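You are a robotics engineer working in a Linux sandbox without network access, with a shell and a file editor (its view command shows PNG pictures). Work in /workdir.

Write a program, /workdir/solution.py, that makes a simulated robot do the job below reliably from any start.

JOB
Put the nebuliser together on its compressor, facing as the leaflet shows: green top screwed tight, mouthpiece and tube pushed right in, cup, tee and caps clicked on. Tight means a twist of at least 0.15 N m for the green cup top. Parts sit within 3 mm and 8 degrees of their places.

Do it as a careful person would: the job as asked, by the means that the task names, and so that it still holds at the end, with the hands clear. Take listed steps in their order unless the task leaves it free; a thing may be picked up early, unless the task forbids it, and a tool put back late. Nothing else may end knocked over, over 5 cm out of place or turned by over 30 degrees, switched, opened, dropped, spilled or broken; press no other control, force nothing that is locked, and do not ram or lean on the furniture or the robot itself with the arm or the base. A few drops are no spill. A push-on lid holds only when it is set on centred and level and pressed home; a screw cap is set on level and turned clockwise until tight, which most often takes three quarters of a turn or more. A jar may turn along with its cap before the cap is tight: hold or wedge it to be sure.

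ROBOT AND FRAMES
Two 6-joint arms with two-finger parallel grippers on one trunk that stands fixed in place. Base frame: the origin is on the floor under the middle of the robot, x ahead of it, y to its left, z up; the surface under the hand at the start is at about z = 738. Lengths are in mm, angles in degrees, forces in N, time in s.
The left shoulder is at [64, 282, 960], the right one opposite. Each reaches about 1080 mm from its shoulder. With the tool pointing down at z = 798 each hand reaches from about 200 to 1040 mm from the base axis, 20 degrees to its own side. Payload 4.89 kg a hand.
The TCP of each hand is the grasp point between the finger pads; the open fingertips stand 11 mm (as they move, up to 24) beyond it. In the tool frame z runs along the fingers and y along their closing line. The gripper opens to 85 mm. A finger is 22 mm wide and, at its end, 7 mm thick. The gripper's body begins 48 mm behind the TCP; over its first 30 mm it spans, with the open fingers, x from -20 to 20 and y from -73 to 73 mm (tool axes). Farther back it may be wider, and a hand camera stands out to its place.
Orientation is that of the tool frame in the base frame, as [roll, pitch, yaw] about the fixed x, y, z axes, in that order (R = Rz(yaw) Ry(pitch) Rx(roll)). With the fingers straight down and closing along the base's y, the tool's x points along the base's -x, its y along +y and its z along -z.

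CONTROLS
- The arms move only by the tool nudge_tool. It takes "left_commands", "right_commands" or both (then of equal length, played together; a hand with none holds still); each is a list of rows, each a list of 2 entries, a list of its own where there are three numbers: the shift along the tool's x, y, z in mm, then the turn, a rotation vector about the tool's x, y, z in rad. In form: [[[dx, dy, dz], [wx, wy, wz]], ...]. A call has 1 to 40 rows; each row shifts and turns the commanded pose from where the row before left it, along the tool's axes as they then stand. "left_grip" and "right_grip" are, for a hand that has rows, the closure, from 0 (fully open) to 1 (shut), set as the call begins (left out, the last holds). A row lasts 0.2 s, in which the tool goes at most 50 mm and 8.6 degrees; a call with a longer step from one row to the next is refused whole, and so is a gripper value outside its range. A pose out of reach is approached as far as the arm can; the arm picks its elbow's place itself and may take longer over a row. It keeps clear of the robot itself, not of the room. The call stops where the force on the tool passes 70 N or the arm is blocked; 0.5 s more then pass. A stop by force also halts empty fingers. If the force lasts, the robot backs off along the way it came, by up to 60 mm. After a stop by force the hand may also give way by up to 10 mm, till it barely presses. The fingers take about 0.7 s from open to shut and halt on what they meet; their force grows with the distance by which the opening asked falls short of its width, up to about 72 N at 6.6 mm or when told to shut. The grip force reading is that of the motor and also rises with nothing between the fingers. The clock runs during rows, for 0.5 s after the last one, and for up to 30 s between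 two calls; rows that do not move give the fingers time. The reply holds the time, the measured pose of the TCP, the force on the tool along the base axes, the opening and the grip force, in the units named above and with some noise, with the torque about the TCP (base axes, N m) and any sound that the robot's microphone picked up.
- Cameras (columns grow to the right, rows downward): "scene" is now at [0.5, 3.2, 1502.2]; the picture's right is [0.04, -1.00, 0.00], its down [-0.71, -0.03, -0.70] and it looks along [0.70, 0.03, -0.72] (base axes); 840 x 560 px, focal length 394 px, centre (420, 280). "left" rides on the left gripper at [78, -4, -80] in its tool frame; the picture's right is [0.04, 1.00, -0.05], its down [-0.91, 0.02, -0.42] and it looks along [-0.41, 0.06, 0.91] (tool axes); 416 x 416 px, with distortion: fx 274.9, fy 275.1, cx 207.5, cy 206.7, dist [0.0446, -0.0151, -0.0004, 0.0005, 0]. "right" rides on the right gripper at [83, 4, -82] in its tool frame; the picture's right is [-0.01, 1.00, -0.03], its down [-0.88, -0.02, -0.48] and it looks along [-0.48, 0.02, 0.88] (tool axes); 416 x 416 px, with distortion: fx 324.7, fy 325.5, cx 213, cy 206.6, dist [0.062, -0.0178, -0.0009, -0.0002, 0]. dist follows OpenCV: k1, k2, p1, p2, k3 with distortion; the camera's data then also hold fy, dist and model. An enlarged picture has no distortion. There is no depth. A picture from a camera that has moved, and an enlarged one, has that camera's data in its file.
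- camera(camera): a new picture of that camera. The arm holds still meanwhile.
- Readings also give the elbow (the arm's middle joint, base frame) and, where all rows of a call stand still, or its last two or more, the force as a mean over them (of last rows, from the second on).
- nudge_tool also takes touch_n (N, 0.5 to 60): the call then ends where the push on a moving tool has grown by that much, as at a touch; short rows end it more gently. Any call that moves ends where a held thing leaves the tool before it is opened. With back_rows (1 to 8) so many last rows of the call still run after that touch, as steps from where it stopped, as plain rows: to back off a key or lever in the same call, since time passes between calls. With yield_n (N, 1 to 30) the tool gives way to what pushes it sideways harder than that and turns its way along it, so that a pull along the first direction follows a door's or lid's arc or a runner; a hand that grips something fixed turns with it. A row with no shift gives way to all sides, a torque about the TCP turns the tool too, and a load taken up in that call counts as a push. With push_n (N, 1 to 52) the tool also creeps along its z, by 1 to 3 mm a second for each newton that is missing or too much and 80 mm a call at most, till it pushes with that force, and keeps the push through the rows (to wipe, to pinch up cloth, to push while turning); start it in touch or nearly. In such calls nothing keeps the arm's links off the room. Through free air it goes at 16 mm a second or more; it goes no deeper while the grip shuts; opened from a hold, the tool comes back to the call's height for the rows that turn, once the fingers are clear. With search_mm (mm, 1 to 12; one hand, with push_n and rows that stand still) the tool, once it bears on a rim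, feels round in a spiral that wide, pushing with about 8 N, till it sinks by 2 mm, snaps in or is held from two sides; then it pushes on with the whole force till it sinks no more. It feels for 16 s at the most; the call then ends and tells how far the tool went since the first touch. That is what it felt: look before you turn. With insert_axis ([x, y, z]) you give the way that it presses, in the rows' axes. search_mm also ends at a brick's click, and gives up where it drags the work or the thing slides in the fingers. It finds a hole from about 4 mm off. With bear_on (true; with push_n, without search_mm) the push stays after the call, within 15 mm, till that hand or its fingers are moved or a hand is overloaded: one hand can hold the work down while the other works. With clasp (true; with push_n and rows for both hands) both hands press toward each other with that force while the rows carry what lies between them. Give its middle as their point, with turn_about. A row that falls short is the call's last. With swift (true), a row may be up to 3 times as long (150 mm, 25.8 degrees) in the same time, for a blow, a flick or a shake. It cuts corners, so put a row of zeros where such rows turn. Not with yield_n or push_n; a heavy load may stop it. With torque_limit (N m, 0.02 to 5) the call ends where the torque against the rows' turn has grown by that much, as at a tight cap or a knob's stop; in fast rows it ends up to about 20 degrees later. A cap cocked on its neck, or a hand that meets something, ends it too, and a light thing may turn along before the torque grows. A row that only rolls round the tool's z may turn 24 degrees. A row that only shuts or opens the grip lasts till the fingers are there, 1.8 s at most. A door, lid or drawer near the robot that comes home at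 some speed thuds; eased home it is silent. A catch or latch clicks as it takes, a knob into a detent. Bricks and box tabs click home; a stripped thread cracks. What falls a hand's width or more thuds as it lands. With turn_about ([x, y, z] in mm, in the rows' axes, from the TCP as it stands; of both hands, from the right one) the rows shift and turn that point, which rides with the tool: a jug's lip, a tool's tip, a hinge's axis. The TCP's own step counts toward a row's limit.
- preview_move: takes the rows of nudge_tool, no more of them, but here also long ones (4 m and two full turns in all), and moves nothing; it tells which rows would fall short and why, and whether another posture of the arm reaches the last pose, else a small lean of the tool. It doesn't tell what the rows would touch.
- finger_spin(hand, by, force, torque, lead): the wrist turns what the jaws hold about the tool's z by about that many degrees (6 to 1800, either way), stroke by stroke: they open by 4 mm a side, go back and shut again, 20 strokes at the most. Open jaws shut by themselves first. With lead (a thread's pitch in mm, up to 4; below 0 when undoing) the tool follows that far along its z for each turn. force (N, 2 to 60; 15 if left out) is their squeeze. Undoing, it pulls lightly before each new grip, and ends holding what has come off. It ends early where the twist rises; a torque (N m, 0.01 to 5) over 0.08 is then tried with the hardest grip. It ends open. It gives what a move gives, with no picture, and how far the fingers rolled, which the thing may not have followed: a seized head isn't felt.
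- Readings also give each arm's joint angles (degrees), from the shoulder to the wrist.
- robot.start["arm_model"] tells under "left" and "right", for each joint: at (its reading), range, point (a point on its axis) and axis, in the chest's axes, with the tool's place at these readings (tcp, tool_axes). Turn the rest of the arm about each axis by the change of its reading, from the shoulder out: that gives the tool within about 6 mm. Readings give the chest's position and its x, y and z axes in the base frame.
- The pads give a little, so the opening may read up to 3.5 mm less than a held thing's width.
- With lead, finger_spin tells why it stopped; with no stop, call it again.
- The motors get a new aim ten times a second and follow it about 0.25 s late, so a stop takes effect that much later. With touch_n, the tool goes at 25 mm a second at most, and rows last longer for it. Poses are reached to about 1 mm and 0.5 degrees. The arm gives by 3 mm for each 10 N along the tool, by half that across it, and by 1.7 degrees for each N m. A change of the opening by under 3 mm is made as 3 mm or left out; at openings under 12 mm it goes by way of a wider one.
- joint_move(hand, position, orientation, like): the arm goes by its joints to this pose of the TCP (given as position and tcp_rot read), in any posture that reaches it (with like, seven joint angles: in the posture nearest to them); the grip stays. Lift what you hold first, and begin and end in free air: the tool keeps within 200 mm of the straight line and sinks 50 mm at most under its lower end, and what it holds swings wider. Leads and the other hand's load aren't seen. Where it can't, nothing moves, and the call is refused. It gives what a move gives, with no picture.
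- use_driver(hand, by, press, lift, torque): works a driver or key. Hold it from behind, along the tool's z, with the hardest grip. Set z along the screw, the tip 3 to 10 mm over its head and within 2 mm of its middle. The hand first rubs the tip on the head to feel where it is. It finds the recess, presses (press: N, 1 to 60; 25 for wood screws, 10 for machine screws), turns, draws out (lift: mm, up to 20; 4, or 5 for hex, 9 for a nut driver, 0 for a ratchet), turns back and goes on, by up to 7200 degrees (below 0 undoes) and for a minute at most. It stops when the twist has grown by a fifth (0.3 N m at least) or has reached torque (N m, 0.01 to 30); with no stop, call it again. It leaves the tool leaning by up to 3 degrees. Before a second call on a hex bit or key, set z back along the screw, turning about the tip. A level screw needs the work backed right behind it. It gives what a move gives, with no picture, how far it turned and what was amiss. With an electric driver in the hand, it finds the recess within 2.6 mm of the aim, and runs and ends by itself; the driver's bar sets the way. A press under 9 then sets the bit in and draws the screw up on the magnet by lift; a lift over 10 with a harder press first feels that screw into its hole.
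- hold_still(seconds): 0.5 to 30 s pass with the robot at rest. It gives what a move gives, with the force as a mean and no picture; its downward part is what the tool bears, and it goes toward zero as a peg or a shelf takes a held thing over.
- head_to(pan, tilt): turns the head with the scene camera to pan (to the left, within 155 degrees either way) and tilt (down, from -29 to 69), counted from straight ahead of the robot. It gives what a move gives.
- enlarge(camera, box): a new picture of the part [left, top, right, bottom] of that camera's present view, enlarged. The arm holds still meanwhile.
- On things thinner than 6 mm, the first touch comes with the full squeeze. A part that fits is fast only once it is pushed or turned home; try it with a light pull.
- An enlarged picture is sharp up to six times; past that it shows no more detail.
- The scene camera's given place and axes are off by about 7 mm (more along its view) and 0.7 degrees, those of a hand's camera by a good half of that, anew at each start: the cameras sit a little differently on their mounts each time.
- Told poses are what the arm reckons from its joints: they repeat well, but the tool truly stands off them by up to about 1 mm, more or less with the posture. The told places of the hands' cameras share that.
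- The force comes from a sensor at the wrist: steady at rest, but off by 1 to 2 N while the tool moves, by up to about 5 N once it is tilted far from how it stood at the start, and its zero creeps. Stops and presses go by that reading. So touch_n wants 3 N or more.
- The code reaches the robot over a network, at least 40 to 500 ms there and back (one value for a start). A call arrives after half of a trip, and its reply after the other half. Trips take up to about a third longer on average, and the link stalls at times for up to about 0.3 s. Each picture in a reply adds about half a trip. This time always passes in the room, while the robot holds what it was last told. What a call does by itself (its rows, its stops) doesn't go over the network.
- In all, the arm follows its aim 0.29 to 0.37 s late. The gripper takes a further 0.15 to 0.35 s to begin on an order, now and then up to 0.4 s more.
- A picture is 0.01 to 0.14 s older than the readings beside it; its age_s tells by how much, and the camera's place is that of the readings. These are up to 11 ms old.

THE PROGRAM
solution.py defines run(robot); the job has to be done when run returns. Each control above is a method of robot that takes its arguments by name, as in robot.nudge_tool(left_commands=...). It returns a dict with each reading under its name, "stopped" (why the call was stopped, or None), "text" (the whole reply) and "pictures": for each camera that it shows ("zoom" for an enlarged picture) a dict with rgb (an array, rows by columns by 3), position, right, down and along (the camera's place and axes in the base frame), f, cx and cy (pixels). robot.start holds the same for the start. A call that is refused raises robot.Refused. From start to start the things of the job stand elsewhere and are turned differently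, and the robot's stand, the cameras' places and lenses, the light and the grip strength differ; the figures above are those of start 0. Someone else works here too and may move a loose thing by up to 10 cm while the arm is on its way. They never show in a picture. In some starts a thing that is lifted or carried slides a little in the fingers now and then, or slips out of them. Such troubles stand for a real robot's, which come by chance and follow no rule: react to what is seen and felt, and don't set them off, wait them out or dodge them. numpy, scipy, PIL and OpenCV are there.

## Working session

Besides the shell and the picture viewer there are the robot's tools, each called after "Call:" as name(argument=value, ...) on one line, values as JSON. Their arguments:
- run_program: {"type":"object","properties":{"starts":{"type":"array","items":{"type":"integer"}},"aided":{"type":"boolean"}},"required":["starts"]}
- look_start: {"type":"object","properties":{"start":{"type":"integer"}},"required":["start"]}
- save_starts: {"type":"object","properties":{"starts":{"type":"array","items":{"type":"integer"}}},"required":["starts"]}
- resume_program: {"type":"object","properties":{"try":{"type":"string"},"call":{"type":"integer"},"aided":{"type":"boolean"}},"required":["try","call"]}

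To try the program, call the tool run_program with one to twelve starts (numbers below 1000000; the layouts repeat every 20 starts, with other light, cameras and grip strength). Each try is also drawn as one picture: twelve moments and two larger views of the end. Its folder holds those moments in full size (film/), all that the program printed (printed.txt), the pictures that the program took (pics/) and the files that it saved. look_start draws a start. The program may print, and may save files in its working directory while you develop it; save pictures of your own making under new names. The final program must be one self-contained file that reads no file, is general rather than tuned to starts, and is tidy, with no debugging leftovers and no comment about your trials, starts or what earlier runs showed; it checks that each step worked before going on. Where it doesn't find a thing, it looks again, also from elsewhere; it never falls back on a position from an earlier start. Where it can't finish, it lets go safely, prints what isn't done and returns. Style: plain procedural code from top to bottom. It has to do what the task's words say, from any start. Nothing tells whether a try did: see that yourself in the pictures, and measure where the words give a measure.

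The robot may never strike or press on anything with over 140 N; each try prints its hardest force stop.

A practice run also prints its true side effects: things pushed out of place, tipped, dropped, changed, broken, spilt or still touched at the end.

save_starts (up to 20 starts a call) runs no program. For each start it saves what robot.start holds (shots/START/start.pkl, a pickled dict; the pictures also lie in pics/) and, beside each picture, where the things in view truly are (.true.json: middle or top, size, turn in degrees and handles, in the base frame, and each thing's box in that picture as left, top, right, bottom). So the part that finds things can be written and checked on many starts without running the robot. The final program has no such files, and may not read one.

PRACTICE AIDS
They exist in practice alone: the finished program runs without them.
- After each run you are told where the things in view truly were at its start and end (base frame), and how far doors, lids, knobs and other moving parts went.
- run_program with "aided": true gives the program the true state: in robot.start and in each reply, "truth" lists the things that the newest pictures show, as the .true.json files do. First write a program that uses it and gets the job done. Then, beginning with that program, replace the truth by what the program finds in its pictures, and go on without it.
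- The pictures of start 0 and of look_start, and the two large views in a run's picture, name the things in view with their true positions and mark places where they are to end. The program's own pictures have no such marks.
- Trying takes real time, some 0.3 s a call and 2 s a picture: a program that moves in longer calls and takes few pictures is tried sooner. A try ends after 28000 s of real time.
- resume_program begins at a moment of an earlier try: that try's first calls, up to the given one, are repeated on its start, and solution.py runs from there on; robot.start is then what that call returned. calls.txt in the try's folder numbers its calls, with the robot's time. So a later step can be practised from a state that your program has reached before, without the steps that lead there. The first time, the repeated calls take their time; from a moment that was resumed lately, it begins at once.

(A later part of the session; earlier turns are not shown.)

```bash
cd /workdir && cat dev/p3_find.py
```

```text
# ---------------------------------------------------------------- finding things

def overview():
    """One sharp picture of the whole table, joined from enlarged ones, with both arms drawn back."""
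    for hand in HANDS:
        rest(hand)
    whole = call('camera', camera='scene')['pictures']['scene']
    left, top, width, height, zoom = 105, 165, 210, 140, 4
    rows = []
    for v in (top, top + height):
        tiles = []
        for u in (left, left + width, left + 2 * width):
            tile = call('enlarge', camera='scene', box=[u, v, u + width, v + height])['pictures']['zoom']['rgb']
            tiles.append(tile * np.float32(whole['rgb'][v:v + height, u:u + width].mean() / tile.mean()))
        rows.append(np.hstack(tiles))
    rgb = np.vstack(rows)
    return as_shot('scene', dict(whole, rgb=rgb * (85 / np.median(rgb)), f=whole['f'] * zoom,
                                 cx=(whole['cx'] - left) * zoom, cy=(whole['cy'] - top) * zoom))


def covered(shot, solids):
    """The pixels that the hands and these blocks cover."""
    C, A = camera_pose(shot)
    mask = np.zeros(shot['rgb'].shape[:2], np.uint8)
    hands = [block(ball[:3], A, [0, 0, 0], ball[3] + 8) for ball in shot['balls'] if (ball[:3] - C) @ A[:, 2] > 45]
    corners = np.array([(x, y, z) for x in (-1, 1) for y in (-1, 1) for z in (-1, 1)])
    ring = np.array([turn(UP, a) @ EX for a in range(0, 360, 30)])
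    for middle, axes, half, radius in hands + solids:
        points = middle + (corners[:, None] * half + ring * radius).reshape(-1, 3) @ axes.T
        cv2.fillConvexPoly(mask, cv2.convexHull(np.clip(project(shot, points), -9000, 9000).astype(np.int32)), 1)
    return mask


def on_table(points):
    """How far inside the table's edges points lie."""
    return -block_distance(job['table top'], points)


def colour_at(shot, pixels):
    return sample(shot['log'], pixels) @ np.array([[1 / 3, 1, 0], [1 / 3, -1, -1], [1 / 3, 0, 1]], np.float32)


def plan_view(shot, height, solids=()):
    """A picture as seen from straight above on a level: each cell's colour against the table's, and if it is seen."""
    pixels = project(shot, GRID + UP * (job['table'] + height))
    inside = ((pixels > 1) & (pixels < np.array(shot['rgb'].shape[1::-1]) - 2)).all(-1)
    seen = inside & (sample(covered(shot, list(solids)), pixels) == 0)
    colour = colour_at(shot, pixels)
    if shot['camera'] not in job['table colour']:
        job['table colour'][shot['camera']] = np.median(colour[seen & (on_table(GRID) > 0)], axis=0)
    return colour - job['table colour'][shot['camera']], seen


def likeness(colour, name):
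    wanted = np.array(COLOURS[name])
    tint = 0.025 + 0.3 * norm(wanted[1:])
    return np.exp(-0.5 * (((colour - wanted) / [0.3, tint, tint]) ** 2).sum(-1))


def place_pattern(cells, patches, yaws, height):
    """The level pose in which patches (weight, x, y, half x, half y, rounding) gather most from cells, and how well."""
    reach = int(max(np.hypot(abs(x) + a, abs(y) + b) + r for _, x, y, a, b, r in patches) / CELL) + 1
    steps = np.arange(-reach, reach + 1) * CELL
    around = np.stack(np.meshgrid(steps, steps, 0, indexing='ij'), -1)[:, :, 0]
    pattern = sum(weight * (block_distance(block((x, y, 0), np.eye(3), (a, b, 1), r), around) < 0)
                  for weight, x, y, a, b, r in patches).astype(np.float32)
    results = []
    for yaw in yaws:
        turned = cv2.warpAffine(pattern, cv2.getRotationMatrix2D((reach, reach), float(yaw), 1), pattern.shape)
        sums = cv2.filter2D(cells.astype(np.float32), -1, turned, borderType=cv2.BORDER_CONSTANT)
        place = GRID.reshape(-1, 3)[sums.argmax()] + UP * (job['table'] + height)
        results.append(((place, turn(UP, yaw)), sums.max() / np.abs(pattern).sum()))
    return max(results, key=lambda result: result[1])


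def contrast(shot, channel, enough):
    """A plan view from -1 to 1 of where a cell has less or more of a colour than the cells round it."""
    colour, seen = plan_view(shot, 0)
    near, wide = (ndimage.gaussian_filter(colour[..., channel], blur / CELL) for blur in (3, 14))
    return np.clip((near - wide) / enough, -1, 1) * seen


def find_leaflet(shot):
    """The leaflet, from its bright foot on the table."""
    (P, R), match = place_pattern(contrast(shot, 0, 0.06) * (on_table(GRID) > 40),
                                  [(1, 6, 0, 6, 205, 0), (-1, -10, 0, 10, 205, 0)], range(-20, 21), 0)
    if match > 0.5:
        R = R @ turn(EY, 35)
        job['room']['leaflet'] = block(P + R @ [2, 0, 158], R, [4, 210, 162])


def find_room(shot):
    """The table, which is bluer than all round it, the walls beside it, the potted plant and the leaflet."""
    patches = [(sign, 0, 612 - 12 * sign, 400, 11, 0) for sign in (1, -1)]
    patches += [(sign / 3, 0, 20 * sign - 625, 400, 19, 0) for sign in (1, -1)]
    patches += [(sign, 12 * sign - 428, 0, 11, 550, 0) for sign in (1, -1)]
    (P, R), _ = place_pattern(contrast(shot, 2, 0.008), patches, range(-15, 16), 0)
    job['table top'] = block(P, R, [425, 612, 2000])
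    job['room']['table'] = block(P - UP * 50, R, [1500, 1500, 50])
    job['room']['side wall'] = block(P + R @ [0, 712, 0], R, [1500, 100, 900])
    job['room']['back wall'] = block(P + R @ [525, 0, 0], R, [100, 1500, 900])
    colour, seen = plan_view(shot, 30)
    (P, R), match = place_pattern((colour[..., 1] > 0.22) & seen & (on_table(GRID) > 0), [(1, 0, 0, 0, 0, 45)], [0], 30)
    if match > 0.35:
        job['room']['plant'] = block(P + UP * 90, R, [0, 0, 120], 62)
    find_leaflet(shot)


def standing_about():
    return [job['room'][name] for name in ('leaflet', 'plant') if name in job['room']]


def spot_compressor(shot):
    """The compressor's pose from the dark marks on its white top."""
    s = job['scale']
    x, y = CASE_MIDDLE[:2] * s
    patches = [(1.5, x, y, 82 * s, 53 * s, 8), (-0.5, x, y, 98 * s, 69 * s, 8), (-3, 0, 0, 0, 0, 18 * s),
               (-6, *SOCKET_AT[:2] * s, 0, 0, 13 * s), (-1, -15 * s, 49 * s, 29 * s, 13 * s, 0)]
    height = 2 * CASE_HALF[2] * s
    colour, seen = plan_view(shot, height + 5, standing_about())
    white = (colour[..., 0] > 0.22) & (colour[..., 1] - 0.5 * np.abs(colour[..., 2]) > -0.09)
    (P, R), match = place_pattern(np.where(white, 1, -1) * seen * (on_table(GRID) > 0), patches, range(0, 360, 3), height)
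    if match < 0.3:
        raise Setback('the compressor is not seen')
    return P, R


def find_compressor(scene):
    """Spot the compressor, and take pictures of its top from all round with both hands' cameras."""
    move_compressor(spot_compressor(scene))
    shots = []
    for hand in HANDS:
        move_compressor(spot_compressor(look_from(hand, on_compressor(25, 25, 0), 420, 0, -20, 380)))
        shots.append(close_up(hand, on_compressor(25, 25, 0), 210))
        shots += [look_from(hand, on_compressor(25, 25, 0), 190, *view)
                  for view in ((-80, -10, 170), (0, 30, 190), (80, 15, 330))]
        rest(hand)
    return shots


def set_cameras_true(scene):
    """Measure the compressor, which also gives the kit's scale, the table's height and the cameras' errors."""
    job['scale'], job['camera error'] = 1.0, {camera: np.zeros(6) for camera in job['lens']}
    spreads = [7] * 5 + [5] * 4 + [3] * 4 + [2, 2, 1.5, 1.5, 1, 1, 0.7, 0.5, 0.4, 0.4]
    if calibrate(find_compressor(scene), spreads) < 0.5:
        raise Setback('the compressor is not measured well')
    job['table'] = job['poses']['compressor'][0][2] - 2 * CASE_HALF[2] * job['scale']
    C, A = camera_pose(scene)
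    job['camera error']['scene'][3:] += rotvec(swing(spot_compressor(scene)[0] - C,
                                                     job['poses']['compressor'][0] - C)) @ A


def edge_maps(shot, point, half):
    """How strong the edges are in eight directions round a point, at a pixel a mm."""
    per_mm = shot['f'] / norm(point - camera_pose(shot)[0])
    steps = np.arange(-half, half + 1) * per_mm
    pixels = project(shot, point) + np.stack(np.meshgrid(steps, steps), -1)
    down, right = np.gradient(sample(cv2.GaussianBlur(shot['log'], (0, 0), 0.4 * per_mm), pixels), axis=(0, 1))
    rise = np.array([norm(right * np.cos(a) + down * np.sin(a)) for a in np.arange(8) * np.pi / 8])
    rise = np.maximum(rise - 1.5 * np.roll(rise, 4, 0), 0)
    return ndimage.gaussian_filter(rise / (rise + 0.06), (0, 0.8, 0.8)), pixels[0, 0], per_mm


def points_of(name, pose):
    return job['shapes'][name]['rims'][:, 0] @ pose[1].T * job['scale'] + pose[0]


def set_on(name, R, point):
    """The pose of a part that rests with its middle over point."""
    P = point - middle_of(name, (0, R))
    return P + UP * (point[2] - points_of(name, (P, R))[:, 2].min()), R


def resting_turns(name):
    every = {'tube': 5, 'mouthpiece': 8}.get(name, 12)
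    for tip, roll in [(tip, 0) for tip in RESTING[name]] + [(90, roll) for roll in ROLLED.get(name, ())]:
        yaws = range(0, 360, every) if tip % 180 else range(0, 180, every) if name in FACING else [0]
        yield from (turn(UP, yaw) @ turn(EX, tip) @ turn(UP, roll) for yaw in yaws)


def colour_share(name, pose, shots):
    middle = middle_of(name, pose)
    points = middle + (points_of(name, pose) - middle) * 0.75
    return np.mean([likeness(colour_at(shot, project(shot, points)[None]) - job['table colour'][shot['camera']], name)
                    for shot in shots])


def recognise(name, shots, point, reach):
    """The pose of a part that rests within reach of point, and the share of its edges that the pictures show."""
    maps = [edge_maps(shot, point, int(reach + size_of(name)[0] + 25)) for shot in shots]
    steps = np.arange(-reach, reach + 1, 1.5)
    offsets = np.stack(np.meshgrid(steps, steps, (0, 4)[:len(shots)]), -1).reshape(-1, 3)
    guesses = []
    for R in resting_turns(name):
        P, score = set_on(name, R, point)[0], 0
        for shot, (strength, corner, per_mm) in zip(shots, maps):
            X, T, weight = (a[::2] for a in outline(job['shapes'][name], (camera_pose(shot)[0] - P) @ R / job['scale']))
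            X = X @ R.T * job['scale'] + P
            along = project(shot, X + T @ R.T) - project(shot, X)
            direction = np.round(np.arctan2(along[:, 0], -along[:, 1]) * 8 / np.pi).astype(int) % 8
            stride = [1, strength.shape[2]]
            cells = np.round((project(shot, X) - corner) / per_mm).astype(int) @ stride + direction * strength[0].size
            moves = np.round((project(shot, point + offsets) - project(shot, point)) / per_mm).astype(int) @ stride
            score = score + strength.take(moves[:, None] + cells, mode='clip') @ weight / (weight.sum() + 10)
        guesses.append((score.max(), (P + offsets[score.argmax()], R)))
    fits = [fit(name, pose, shots, firm=np.full(6, 0.01) if len(shots) > 1 else LEVEL)
            for _, pose in sorted(guesses, key=lambda guess: -guess[0])[:3 * len(shots)]]
    pose, share = max(fits, key=lambda result: result[1])
    return pose, share * min(colour_share(name, pose, shots) / 0.25, 1)


def candidates(name, shot):
    """The places on the table where a picture has edges and the part's colour, the likeliest first."""
    length, radius = size_of(name)
    known = [(middle, axes, half + 3, r) for thing, pose in job['poses'].items() if thing not in (name, 'rack')
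             for middle, axes, half, r in blocks_of(thing, pose)]
    colour, seen = plan_view(shot, 14, known + standing_about())
    seen &= on_table(GRID) > 15
    edges = np.minimum(norm(np.concatenate(np.gradient(colour, axis=(0, 1)), -1)) / 0.1, 1) ** 2 * seen
    blur = 0.3 * np.sqrt(2 * radius * length) / CELL
    score = (ndimage.gaussian_filter(likeness(colour, name) * seen, blur)
             * np.minimum(ndimage.gaussian_filter(edges, blur), 0.5))
    for _ in range(6):
        point = GRID.reshape(-1, 3)[score.argmax()]
        if score.max() < 0.03:
            break
        score[norm(GRID - point) < length / 2 + 15] = 0
        yield point + UP * job['table']


def nearer_hand(point):
    return 'left' if point[1] > 0 else 'right'


def two_views(hand, point, width, lean=0):
    rest(OTHER[hand])
    first = look_from(hand, point, width, -50, lean, 190)
    return [first, look_from(hand, point, width, 45, lean, 190, [first])]


def foot_of(name, pose):
    return np.r_[middle_of(name, pose)[:2], points_of(name, pose)[:, 2].min()]


def straightened(name, pose):
    """A nearly upright pose made quite so."""
    axis = pose[1][:, 2]
    if abs(axis[2]) < 0.996:
        return pose
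    R = swing(axis, UP * np.sign(axis[2])) @ pose[1]
    return middle_of(name, pose) - middle_of(name, (0, R)), R


def examine(name, point, reach):
    """Look closely for a part near point, and note its pose if it is there."""
    length, radius = size_of(name)
    for hand in (nearer_hand(point), OTHER[nearer_hand(point)]):
        with suppress(Setback):
            shots = two_views(hand, point + UP * 15, np.hypot(length, 2 * radius) + 2 * reach + 15)
            pose, share = recognise(name, shots, point, reach)
            if share > 0.5:
                job['poses'][name] = straightened(name, pose)
            return share > 0.5
    return False


def locate(name, shot):
    sightings = sorted((recognise(name, [shot], point, 12 + size_of(name)[0] / 4) for point in candidates(name, shot)),
                       key=lambda sighting: -sighting[1])
    return any(share > 0.25 and examine(name, foot_of(name, pose), 18) for pose, share in sightings[:3])


def wide_view(point):
    hand = nearer_hand(point)
    rest(OTHER[hand])
    return look_from(hand, np.r_[point[:2], job['table']], 480, 0, -15, 400)


def find_rack(scene):
    a, b = RACK_HALF[:2] * job['scale']
    patches = [(2, 0, 0, a, b, 0), (-1, 0, 0, a + 10, b + 10, 0)]
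    colour, seen = plan_view(scene, 3)
    cells = np.where(likeness(colour, 'rack') > 0.3, 1, -1) * seen * (on_table(GRID) > 30)
    (P, R), match = place_pattern(cells, patches, range(0, 180, 2), 0)
    if match < 0.25:
        return
    shots = two_views(nearer_hand(P), P, 220)
    guesses = [(P + UP * lift, R @ turn(UP, yaw)) for yaw, lift in ((0, 0), (180, 0), (0, RACK_HEIGHT - 3))]
    spreads = (12, 12, 8, 8, 5, 5, 3, 2, 1, 0.7, 0.5)
    (P, R), _ = max((fit('rack', pose, shots, spreads, LEVEL) for pose in guesses), key=lambda result: result[1])
    job['poses']['rack'] = (P + UP * 3, R @ turn(EX, 180)) if P[2] > job['table'] + 5 else (P, R)


def lookouts():
    """Places to look down on for what the head doesn't see: round the compressor, then all over the table."""
    middle, (P, R) = blocks_of('compressor', job['poses']['compressor'])[0][0], job['table top'][:2]
    return ([middle + turn(UP, a) @ EX * 130 for a in (0, 90, -90)]
            + [P + R @ [x, y, 0] for x in (120, -180) for y in (0, 330, -330)])


def take_stock(scene):
    """Find each loose part, or make sure that it still lies where it did."""
    missing = []
    for name in (name for name in COLOURS if name in SEATS and name not in job['done']):
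        if name in job['poses']:
            point = foot_of(name, job['poses'][name])
            if started(name) or recognise(name, [scene], point, 20)[1] > 0.55 or examine(name, point, 18):
                continue
            del job['poses'][name]
        if not locate(name, scene):
            missing.append(name)
    for point in lookouts():
        if missing:
            with suppress(Setback):
                shot = wide_view(point)
                missing = [name for name in missing if not locate(name, shot)]
    for name in missing:
        examine(name, on_compressor(*CASE_MIDDLE[:2], 0), 85)


def on_compressor(*point):
    P, R = job['poses']['compressor']
    return P + R @ point * job['scale']


def move_compressor(pose):
    """Note a new pose of the compressor, and move what sits on it along."""
    for name in [name for name in SEATS if started(name)]:
        job['poses'][name] = compose(pose, compose(inverse(job['poses']['compressor']), job['poses'][name]))
    job['poses']['compressor'] = pose


def follow_compressor(shots):
    """Measure the compressor anew, together with what sits on it."""
    job['shapes']['compressor'] = make_shape('compressor', [name for name in SEATS if started(name)])
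    pose, share = max((fit('compressor', job['poses']['compressor'], shots, spreads, LEVEL)
                       for spreads in (FINE, (3, 3, 2, 2) + FINE, COARSE)), key=lambda result: result[1])
    job['in place'] = share > 0.45
    if not job['in place']:
        raise Setback('the compressor is not where it was')
    move_compressor(pose)


def compressor_view(hand):
    """A picture of the compressor past the part that this hand holds."""
    shot = close_up(hand, on_compressor(25, 20, 25) if 'tee' not in job['done'] else on_compressor(10, 8, 70), 210)
    return dict(shot, balls=np.vstack([shot['balls'], load_balls(hand, tool_pose(hand))]))


def seat_of(name):
    P, R = local_seat(name)
    return compose(job['poses']['compressor'], (P * job['scale'], R))


def on_seat(name, pose):
    P, R = compose(inverse(seat_of(name)), pose)
    return norm(P[:2]) < 4 and -12 < P[2] < SEATS[name][1] - 2 and angle(R[:, 2], UP) < 9


def started(name):
    """Whether a part sits on its seat, at least part of the way."""
    return name in job['done'] or name in job['poses'] and on_seat(name, job['poses'][name])
```

```bash
cd /workdir && cat dev/p4_hand.py dev/p5_run.py
```

```text
# ---------------------------------------------------------------- choosing a grip

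def lean_of(R):
    return angle(R[:, 2], -UP)


def strain(hand, pose):
    """How awkward a pose is for an arm."""
    away = (pose[0] - job['arm'][hand]['base']) * [1, 1, 0]
    return 0.2 * lean_of(pose[1]) + 0.015 * angle(pose[1][:, 1], np.cross(UP, away)) + 0.01 * norm(away)


def grips(name):
    """Ways to close the fingers on a part as it lies: the tool's axes, the width and the points to cover."""
    P, R = job['poses'][name]
    for closing, width, a, b in HOLDS[name]:
        stretch = P + np.linspace(a, b, 25) @ R.T * job['scale']
        across = unit(np.cross(R[:, 2], UP + EX * 0.01)) if closing is None else R @ closing
        for y, roll, lean in product((across, -across), range(-90, 90, 15) if closing is None else [0],
                                     (0, 6, -6, 12, -12, 24, -24, 36, -36, 44, -44, 52, -52, 60, -60)):
            T = turn(R[:, 2], roll) @ turn(y, lean) @ tool_axes(y * y[2] - UP, y)
            if lean_of(T) < 62 and abs(T[2, 1]) < 0.55:
                yield T, width * job['scale'], stretch


def bites(T, width, stretch, floors):
    """Places for the fingertips that stay above the floors (normal, level), with their merit, the best first."""
    length, along, z = norm(stretch[-1] - stretch[0]), unit(stretch[-1] - stretch[0]), T[:, 2]
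    middle = stretch.mean(0)
    stations = np.arange(-(length // 6) - 1, length // 6 + 2) * 3
    tips = (middle + stations[:, None, None] * along + np.array([[7.5], [5], [2.5]]) * z).reshape(-1, 3)
    for up, level in floors:
        lacking = level + 1.8 + 11 * abs(T[:, 0] @ up) + (width / 2 + 12) * abs(T[:, 1] @ up) - tips @ up
        tips -= z * np.maximum(lacking, 0)[:, None] / max(-z @ up, 0.1)
    q = (stretch - tips[:, None]) @ T
    inset = np.minimum(14 - np.abs(q[..., 0]), np.minimum(-q[..., 2], 37 + q[..., 2]))
    hold = np.clip(inset / 6, 0, 1).mean(1) * length
    merits = 10 * np.log(np.clip(hold, 0.1, min(0.7 * length, 22))) - 0.1 * norm(tips - middle)
    distinct = {tuple(np.round(tips[i])): (merits[i], tips[i]) for i in np.argsort(-merits) if hold[i] > 1.2}
    return list(distinct.values())


def room_for(hand, name, pose, gap, but=()):
    """The clearance of the hand at a part and on its ways in and out, as far as it matters."""
    room = 8
    for there in (pose, backed(pose, 20), backed(pose, 50), shifted(pose, UP * 25), shifted(pose, UP * 60)):
        room = min(room, clearance(hand, there, gap, (name, 'table') + but))
        if room < 1:
            break
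    return room


def braces(hand, name):
    """Grasps on the end of the tee's pipe that is opposite a part's seat, the easiest first, with the room they need."""
    out, width = seat_of(name)[1][:, 2], PIPE_WIDTH * job['scale']
    point, across = on_compressor(-27 * SIDEWAYS[name], 0, SEATS[name][0]), np.cross(out, UP)
    found = []
    for roll, (lean, side) in product((0, 20, -20, 40, -40, 60, -60),
                                      ((0, -1), (15, -1), (30, -1), (45, -1), (60, -1), (60, 1), (75, 1))):
        T = turn(out, roll) @ turn(across, lean) @ tool_axes(-UP, across * side)
        grasp = backed((point, T), tip_reach(width) - 7)
        if all(clearance(hand, backed(grasp, back), width + 10, (name,)) > 2 for back in (0, 25, 50)):
            balls = arm_balls(hand, grasp, width + 10)
            way_in = [balls[balls[:, 3] > 15] + np.r_[(UP + 3 * SIDE[hand] * EY) * rise - T[:, 2] * 50, 0]
                      for rise in (0, 25, 50)]
            found.append((grasp, np.vstack([balls] + way_in)))
    return sorted(found, key=lambda option: strain(hand, option[0]))


def plan(name, goals, seating):
    """The best way (hand, grasp, width, goal) to take a part to one of the poses that goals(tool axes) gives."""
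    pose = job['poses'][name]
    points, options = points_of(name, pose), []
    most_lean = 62 if not seating else 2 if name == 'top' else 26
    under = tuple(part for part in job['done'] if seating and name not in SIDEWAYS and
                  norm((seat_of(part)[0] - seat_of(name)[0])[:2]) < 5)
    for T, width, stretch in grips(name):
        ends = [(goal, (goal[0], goal[1] @ pose[1].T @ T)) for goal in goals(T)]
        ends = [(goal, tool) for goal, tool in ends if lean_of(tool[1]) < most_lean]
        if not ends:
            continue
        up = pose[1] @ ends[0][0][1][2]
        floors = [(UP, points[:, 2].min())]
        if not seating or name not in SIDEWAYS:
            floors.append((up, (points @ up).min() + seating * SUNK.get(name, 0) * job['scale']))
        places = bites(T, width, stretch, floors)[:30 if name in SIDEWAYS else 2]
        for hand in HANDS:
            easiest = sorted(ends, key=lambda end: strain(hand, end[1]))[:12]
            cost = strain(hand, (pose[0], T)) + strain(hand, easiest[0][1])
            cost += 3 * sum(side == hand and norm(rotvec(axes.T @ pose[1].T @ T)) < 0.7 for side, axes in job['failed'])
            options += [(merit - cost, hand, backed((tip, T), tip_reach(width)), width, easiest) for merit, tip in places]
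    helpers = {hand: braces(OTHER[hand], name) for hand in HANDS if seating and name in SIDEWAYS}
    best, best_merit = None, -np.inf
    for merit, hand, grasp, width, ends in sorted(options, key=lambda option: -option[0]):
        if merit <= best_merit:
            break
        room = room_for(hand, name, grasp, width + 10)
        merit -= 1.5 * (8 - room)
        for goal, _ in ends if room >= 1 and merit > best_merit else []:
            tool = compose(goal, compose(inverse(pose), grasp))
            hover = shifted(tool, goal[1][:, 2] * 40 * seating + UP * 60)
            if posture(hand, hover) and room_for(hand, name, tool, width + 10, under) >= 1:
                between = max([0] + [ball_gap(balls, arm_balls(hand, tool, width + 10))
                                     for _, balls in helpers[hand]]) if helpers else 50
                if between > 20 and merit - 0.3 * max(50 - between, 0) > best_merit:
                    best, best_merit = (hand, grasp, width, goal), merit - 0.3 * max(50 - between, 0)
                break
    return best


def free_spot(name, near):
    """A roomy place on the table that both hands reach well."""
    spots = GRID[::10, ::10].reshape(-1, 3) + UP * job['table']
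    room = np.minimum(room_left(spots + UP * 10, obstacles((name, 'table'))), 130) + np.minimum(on_table(spots), 170)
    return spots[np.argmax(room - 0.3 * norm(spots[:, :2] - [540, np.clip(near[1], -150, 150)]))]


def laid_down(name, R, T, tip, spot):
    """Poses on spot for a part now turned R in a tool turned T, with its axis tip degrees from upright."""
    heading = unit((R[:, 2] - 0.01 * T[:, 2]) * [1, 1, 0] + EX * 1e-6)
    R = swing(R[:, 2], UP * np.cos(np.radians(tip)) + heading * np.sin(np.radians(tip))) @ R
    P = set_on(name, R, spot)[0] - spot
    return [compose((spot, turn(UP, yaw)), (P, R)) for yaw in range(0, 360, 30)]


def resting_tip(name, R):
    """The angle from upright at which a part that is turned about so rests on the table."""
    tip = min(RESTING[name], key=lambda tip: abs(tip - angle(R[:, 2], UP)))
    if name in SIDEWAYS and tip % 180:
        return 101 if name == 'mouthpiece' and abs(R[2, 0]) < 0.35 else 90
    return tip


def plan_seating(name):
    P, R = seat_of(name)
    seats = [(P, R @ turn(UP, a)) for a in range(0, 360, 180 if name in FACING else 15)]
    return plan(name, lambda T: seats, True)


def plan_righting(name):
    """A way to put a part on a free spot, up to a quarter turn nearer to how it is to sit."""
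    P, R = job['poses'][name]
    spot, tip = free_spot(name, P), resting_tip(name, R)
    if tip == {'mouthpiece': 101, 'tube': 90}.get(name, 0):
        return None
    if name == 'mouthpiece':
        flat = [set_on(name, turn(UP, yaw) @ turn(EX, 101) @ turn(UP, roll), spot)
                for yaw in range(0, 360, 30) for roll in (0, 180)]
        way = plan(name, lambda T: flat, False)
        if way or tip == 0:
            return way
    return plan(name, lambda T: laid_down(name, R, T, 0 if 0 < tip < 110 else 90, spot), False)


def plan_fetching(name):
    """A way to put a part on a free spot as it lies, turned so that the work on it can go on from there."""
    P, R = job['poses'][name]
    goals = []
    for goal in laid_down(name, R, pointing_down(), resting_tip(name, R), free_spot(name, P)):
        job['poses'][name] = goal
        if plan_seating(name) or plan_righting(name):
            goals.append(goal)
    job['poses'][name] = P, R
    way = plan(name, lambda T: goals, False)
    if not way:
        raise Setback(f'no hand can get at the {name}')
    return way


# ---------------------------------------------------------------- handling

def part_view(hand, name, pose):
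    length, radius = size_of(name)
    return close_up(hand, middle_of(name, pose), np.hypot(length, 2 * radius) + 30)


def close_on(hand, name, grasp, width):
    """Feel the way in from just behind a grasp, and close the fingers there."""
    tare(hand)
    glide(hand, backed(grasp, 2), 5, touch_n=5)
    if norm(felt(hand)) < 5 and norm(tool_pose(hand)[0] - grasp[0]) < 7:
        settle(hand, grasp)
        set_gap(hand, width - (9 if name in SIDEWAYS or name == 'tee' else 5.5))
        if -4 < reading(hand, 'finger_gap') - width < 2.5:
            return
        set_gap(hand, width + 10)
    glide(hand, backed(grasp, 50))
    raise Setback(f'the fingers got no hold of the {name}')


def take(name, hand, grasp, width):
    """Take hold of a part, and measure how it sits in the fingers."""
    job['trying'] = [(hand, job['poses'][name][1].T @ grasp[1])]
    rest(OTHER[hand])
    set_gap(hand, width + 10)
    travel(hand, backed(grasp, 50))
    pose = job['poses'].pop(name)
    seen, share = fit(name, pose, [part_view(hand, name, pose)], FINE, LEVEL)
    if share < 0.45:
        raise Setback(f'the {name} is not where it was')
    close_on(hand, name, shifted(grasp, middle_of(name, seen) - middle_of(name, pose)), width)
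    freedom = (LEVEL, np.eye(3)) if abs(pose[1][2, 2]) > 0.996 else (PINCHED, grasp[1])
    job['held'][hand] = name, compose(inverse(tool_pose(hand)), seen)
    seen, _ = fit(name, seen, [part_view(hand, name, seen)], FINE, *freedom)
    job['held'][hand] = name, compose(inverse(tool_pose(hand)), seen)


def has_slid(hand):
    """Whether the held part has shifted much in the fingers. Its place in them is taken anew if another fits better."""
    name, in_hand = job['held'][hand]
    shots = [part_view(hand, name, compose(tool_pose(hand), in_hand))]
    tool = tool_pose(hand)
    pose = compose(tool, in_hand)
    seen, share = pose, fit(name, pose, shots, FINE[-1:])[1]
    for spreads, firm in ((FINE, PINCHED), (COARSE, SLID)):
        other, better = fit(name, pose, shots, spreads, firm, tool[1])
        if better > share + 0.1:
            seen, share = other, better
    job['held'][hand] = name, compose(inverse(tool), seen)
    return share < 0.5 or apart(pose, seen) > 4.5


def tool_for(hand, goal):
    return compose(goal, inverse(job['held'][hand][1]))


def let_go(hand):
    ease(hand)
    if job['held'][hand]:
        name, in_hand = job['held'][hand]
        job['poses'][name], job['held'][hand] = compose(tool_pose(hand), in_hand), None
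    set_gap(hand, reading(hand, 'finger_gap') + 11)
    glide(hand, backed(job['aim'][hand], 50), 12)


def set_down(hand, goal):
    """Set the held part on the table by touch, and see how it has come to rest."""
    name = job['held'][hand][0]
    travel(hand, shifted(tool_for(hand, goal), UP * 30))
    has_slid(hand)
    glide(hand, shifted(tool_for(hand, goal), UP * 6))
    tare(hand)
    advance(hand, tool_for(hand, goal), -UP, 2.5, 5)
    let_go(hand)
    if not examine(name, foot_of(name, goal), 15):
        del job['poses'][name]
        raise Setback(f'the {name} did not stay where it was put')


def put_aside(hand):
    name, in_hand = job['held'][hand]
    P, R = compose(tool_pose(hand), in_hand)
    if on_seat(name, (P, R)):
        return let_go(hand)
    with suppress(Setback):
        rest(OTHER[hand])
    goals = laid_down(name, R, tool_pose(hand)[1], resting_tip(name, R), free_spot(name, P))
    set_down(hand, max(goals, key=lambda goal: 5 * room_for(hand, name, tool_for(hand, goal), None)
                       - strain(hand, tool_for(hand, goal))))


def hold_before(hand, before, away, fussy):
    """Carry the held part near to its seat, and see that it is still held as it was."""
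    name = job['held'][hand][0]
    travel(hand, shifted(tool_for(hand, compose(seat_of(name), before)), away))
    if has_slid(hand) and fussy:
        raise Setback(f'the {name} slid in the fingers')


def bring(name, fussy):
    """Get a part into a hand, over the table if it has to be turned, and hold it just before its seat."""
    for _ in range(5):
        for hand in HANDS:
            rest(hand)
        way = plan_seating(name)
        hand, grasp, width, goal = way or plan_righting(name) or plan_fetching(name)
        take(name, hand, grasp, width)
        shift(hand, UP * 40, 10)
        if way:
            break
        set_down(hand, goal)
    else:
        raise Setback(f'the {name} could not be turned the right way')
    before = UP * (SEATS[name][1] * job['scale'] + 5), seat_of(name)[1].T @ goal[1]
    hold_before(hand, before, goal[1][:, 2] * 12 + UP * 60 if name in SIDEWAYS else UP * 50, fussy)
    if name in SIDEWAYS:
        follow_compressor([look_from(OTHER[hand], on_compressor(0, 0, 60), 220, 0, 10, 220)])
        hold_before(hand, before, goal[1][:, 2] * 12, fussy)
    else:
        follow_compressor([compressor_view(hand)])
    settle(hand, tool_for(hand, compose(seat_of(name), before)))
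    tare(hand)
    return hand


def way_home(hand):
    """The tool's pose with the held part slid right home, and the direction of that."""
    name, in_hand = job['held'][hand]
    way = -seat_of(name)[1][:, 2]
    return shifted(tool_pose(hand), way * ((seat_of(name)[0] - compose(tool_pose(hand), in_hand)[0]) @ way)), way


def slide_on(hand):
    """Slide the held part onto its seat with a light push, feeling round if it lands on a rim."""
    name = job['held'][hand][0]
    start, (home, way), left_over = job['aim'][hand], way_home(hand), SEATS[name][2] * job['scale']
    short = advance(hand, home, way, 7, 5)
    if short > left_over:
        short = advance(hand, home, way, 14, 5)
    if short > left_over:
        ease(hand)
        stay(hand, 5, push_n=12, search_mm=5, insert_axis=(way @ home[1]).tolist())
        short = advance(hand, *way_home(hand), 14, 5)
    if short > left_over or short < -5:
        ease(hand)
        glide(hand, shifted(start, -way * 15), 4)
        raise Setback(f'the {name} did not slide onto its seat')


def from_above(point, yaws, gap):
    """The hand and the pose, with fingers straight down at one of these yaws, that get most easily to a point."""
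    poses = [(hand, (point + UP * tip_reach(gap), pointing_down(yaw))) for hand in HANDS for yaw in yaws]
    return max(poses, key=lambda option: min(clearance(*option, gap, tuple(job['poses'])), 10) - strain(*option)
               - 0.05 * norm(option[1][0] - job['aim'][option[0]][0]))


def press(name):
    """Press a part home with the fingertips, till it clicks if it is of that kind."""
    gap = 28 * job['scale'] if name == 'cup' else 2
    short = max(job['poses'][name][0][2] - seat_of(name)[0][2], 0)
    hand, home = from_above(seat_of(name)[0] + UP * size_of(name)[0], range(-90, 91, 30), gap)
    rest(OTHER[hand])
    travel(hand, backed(home, short + 30))
    set_gap(hand, gap)
    settle(hand, backed(home, short + 2))
    tare(hand)
    advance(hand, home, -UP, FIRM if name in CLICKING else 10, 6)
    ease(hand)
    shift(hand, UP * 40)


def take_seated(name):
    """Take hold of a part that is on its seat; gives the hand."""
    for hand in HANDS:
        rest(hand)
    way = plan(name, lambda T: [job['poses'][name]], True)
    if not way:
        raise Setback(f'no hand can get at the {name}')
    take(name, *way[:3])
    return way[0]


def square_up(name):
    """Turn a seated part, if it is askew, till it faces as the leaflet shows."""
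    P, R = job['poses'][name]
    x, y, _ = R[:, 0] @ seat_of(name)[1]
    askew = (np.degrees(np.arctan2(y, x)) + 90) % 180 - 90
    if abs(askew) > 4:
        hand = take_seated(name)
        glide(hand, compose((P, turn(UP, -askew)), shifted(job['aim'][hand], -P)), torque_limit=0.25)
        let_go(hand)
        inspect(name)


def twist(hand):
    return (reading(hand, 'wrist_torque') - job['tare'][hand][1])[2]


def roll(hand, degrees, step, **options):
    P, R = job['aim'][hand]
    angles = np.linspace(0, degrees, int(abs(degrees) / step) + 1)[1:]
    return send(hand, [(P, R @ turn(UP, a)) for a in angles] + [(P, R @ turn(UP, degrees))] * 2, **options)


def tighten(hand):
    """Twist clockwise by single degrees, till it is tight or the compressor turns along; tells if it is tight."""
    twists = [0, twist(hand)]
    while len(twists) < 13 and twists[-1] < TIGHT and not 0.3 < twists[-1] < max(twists[:-1]) + 0.01:
        roll(hand, 1, 1)
        twists.append(twist(hand))
    return max(twists) > 0.24


def screw(hand):
    """Turn the held top clockwise, stroke by stroke, till it is down and tight."""
    width = reading(hand, 'finger_gap')
    for _ in range(36):
        if -SIDE[hand] * reading(hand, 'joint angles')[6] > 90:
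            ease(hand)
            set_gap(hand, width + 12)
            roll(hand, -180, 20)
            set_gap(hand, width - 6)
        if (roll(hand, 30, 2.5, push_n=7, torque_limit=0.2)['stopped'] or twist(hand) > 0.15) and tighten(hand):
            if way_home(hand)[0][0][2] > tool_pose(hand)[0][2] - 2.5:
                return
            roll(hand, -60, 6)
    let_go(hand)
    raise Setback('the top did not get tight')


def retighten():
    """Make sure that the top is still tight, by a twist of the tee, with which it turns."""
    width, (x, y, _) = PIPE_WIDTH * job['scale'], job['poses']['compressor'][1][:, 0]
    yaw = np.degrees(np.arctan2(y, x))
    height = SEATS['tube'][0] - 7
    hand, grasp = from_above(on_compressor(0, 0, height), (yaw, yaw + 180), width)
    rest(OTHER[hand])
    set_gap(hand, width + 12)
    travel(hand, backed(grasp, 60))
    follow_compressor([compressor_view(hand)])
    close_on(hand, 'tee', (on_compressor(0, 0, height) + UP * tip_reach(width), grasp[1]), width)
    tight = tighten(hand)
    let_go(hand)
    if not tight:
        raise Setback('the top is no longer tight')


def brace(hand, name):
    """Hold the tee, clear of the other hand, so that the compressor can't slide or tip when a part is pushed in."""
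    width = PIPE_WIDTH * job['scale']
    other = arm_balls(OTHER[hand], way_home(OTHER[hand])[0], 40)
    set_gap(hand, width + 10)
    for grasp, balls in sorted(braces(hand, name), key=lambda option: -min(ball_gap(option[1], other), 42)):
        if ball_gap(balls, other) > 14 and route(hand, backed(grasp, 50)):
            travel(hand, backed(grasp, 50))
            return close_on(hand, 'tee', grasp, width)
    raise Setback('no hand can hold the tee')


def push_in(hand, again):
    """Push the held part right into the tee while the other hand holds against it."""
    brace(OTHER[hand], job['held'][hand][0])
    job['bracing'] = {OTHER[hand]: tool_pose(OTHER[hand])[0]}
    try:
        if not again:
            slide_on(hand)
        if advance(hand, *way_home(hand), 28, 5) > 1.5 or again:
            advance(hand, *way_home(hand), FIRM, 5)
        ease(hand)
    finally:
        job['bracing'] = {}
        let_go(OTHER[hand])


def inspect(name):
    """See that a part sits in its place."""
    point = middle_of(name, seat_of(name))
    hand = min(HANDS, key=lambda hand: norm(job['aim'][hand][0] - point))
    shots = two_views(hand, point, 200, 10)
    follow_compressor(shots)
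    (P, R), (home, axes) = job['poses'][name], seat_of(name)
    out = axes[:, 2]
    fits = [fit(name, (home + out * short, swing(R[:, 2], out) @ R), shots, firm=SEATED, axes=axes)
            for short in (0, (P - home) @ out)]
    loose, share = fit(name, (P, R), shots)
    pose, share = max(fits + [(loose, share - 0.1)], key=lambda result: result[1])
    if share < 0.4:
        del job['poses'][name]
        raise Setback(f'the {name} is not seen on its seat')
    job['poses'][name] = straightened(name, pose)
    P, R = compose(inverse(seat_of(name)), pose)
    if P[2] > 1.8 or norm(middle_of(name, pose) - middle_of(name, seat_of(name))) > 2.7 or angle(R[:, 2], UP) > 6:
        raise Setback(f'the {name} is not right home')


# ---------------------------------------------------------------- the job

def begin(robot):
    job.clear()
    job.update({'robot': robot, 'readings': robot.start, 'scale': 1.0, 'table': 738.0, 'measured': False,
                'in place': True, 'snaps': 0, 'bracing': {}, 'failed': [],
                'poses': {}, 'done': [], 'held': dict.fromkeys(HANDS), 'tare': {}, 'table colour': {},
                'camera error': {camera: np.zeros(6) for camera in HANDS + ('scene',)}})
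    job['table top'] = block(EX * 600, np.eye(3), [200, 350, 2000])
    job['room'] = {'table': block(UP * (job['table'] - 50), np.eye(3), [1500, 1500, 50])}
    job['shapes'] = {name: make_shape(name) for name in [*SEATS, 'compressor', 'rack']}
    job['shapes']['built'] = job['shapes']['compressor']
    job['arm'] = {hand: arm_lengths(hand) for hand in HANDS}
    job['aim'] = {hand: tool_pose(hand) for hand in HANDS}
    job['lens'] = {camera: as_shot(camera, picture) for camera, picture in robot.start['pictures'].items()}
    job['mount'] = {hand: compose(inverse(tool_pose(hand)), job['lens'][hand]['told']) for hand in HANDS}


def survey():
    """Empty the hands and see where everything is."""
    for hand in HANDS:
        if job['held'][hand]:
            put_aside(hand)
    scene = overview()
    if not job['measured']:
        find_room(scene)
        set_cameras_true(scene)
        find_room(scene)
        if 'leaflet' in job['room']:
            middle, axes, half, _ = job['room']['leaflet']
            find_leaflet(wide_view(middle - axes[:, 2] * half[2] - EX * 40))
        find_rack(scene)
        job['measured'] = True
    elif not job['in place']:
        follow_compressor(find_compressor(scene))
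    take_stock(scene)


def put_on(name, fussy):
    """Put a part on, or finish that if it is already on its seat."""
    if name not in job['poses']:
        raise Setback(f'the {name} is not found')
    snaps, again = job['snaps'], started(name)
    if name == 'top' or name in SIDEWAYS:
        hand = take_seated(name) if again else bring(name, fussy)
        if name in SIDEWAYS:
            push_in(hand, again)
        else:
            slide_on(hand)
            screw(hand)
        let_go(hand)
    else:
        if not again:
            hand = bring(name, fussy)
            slide_on(hand)
            let_go(hand)
        if again or name in CLICKING and job['snaps'] == snaps:
            press(name)
    clicked = job['snaps'] > snaps
    inspect(name)
    if fussy and name in CLICKING and not clicked:
        raise Setback(f'the {name} was not heard to click')
    if name == 'cover':
        square_up(name)
    job['done'].append(name)
    job['shapes']['built'] = make_shape('compressor', job['done'])


def persevere(step):
    """Try a step, after a new look round whenever it fails and less fussily in the end; tells if it worked."""
    job['failed'] = []
    for attempt in range(8):
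        job['trying'] = []
        try:
            if attempt or not job['measured']:
                survey()
            if step in SEATS:
                put_on(step, attempt < 3)
            else:
                retighten()
            return True
        except (Setback, job['robot'].Refused) as setback:
            print(f'{step}: {setback}')
            job['failed'] += job['trying']
    return False


def run(robot):
    begin(robot)
    call('head_to', pan=0, tilt=48)
    steps = [*SEATS, 'last check of the top']
    while steps and persevere(steps[0]):
        steps.pop(0)
    for hand in HANDS:
        with suppress(Setback, robot.Refused):
            if job['held'][hand]:
                put_aside(hand)
        with suppress(Setback, robot.Refused):
            rest(hand)
    print('Not done: ' + ', '.join(steps) if steps else 'The nebuliser is put together.')
```

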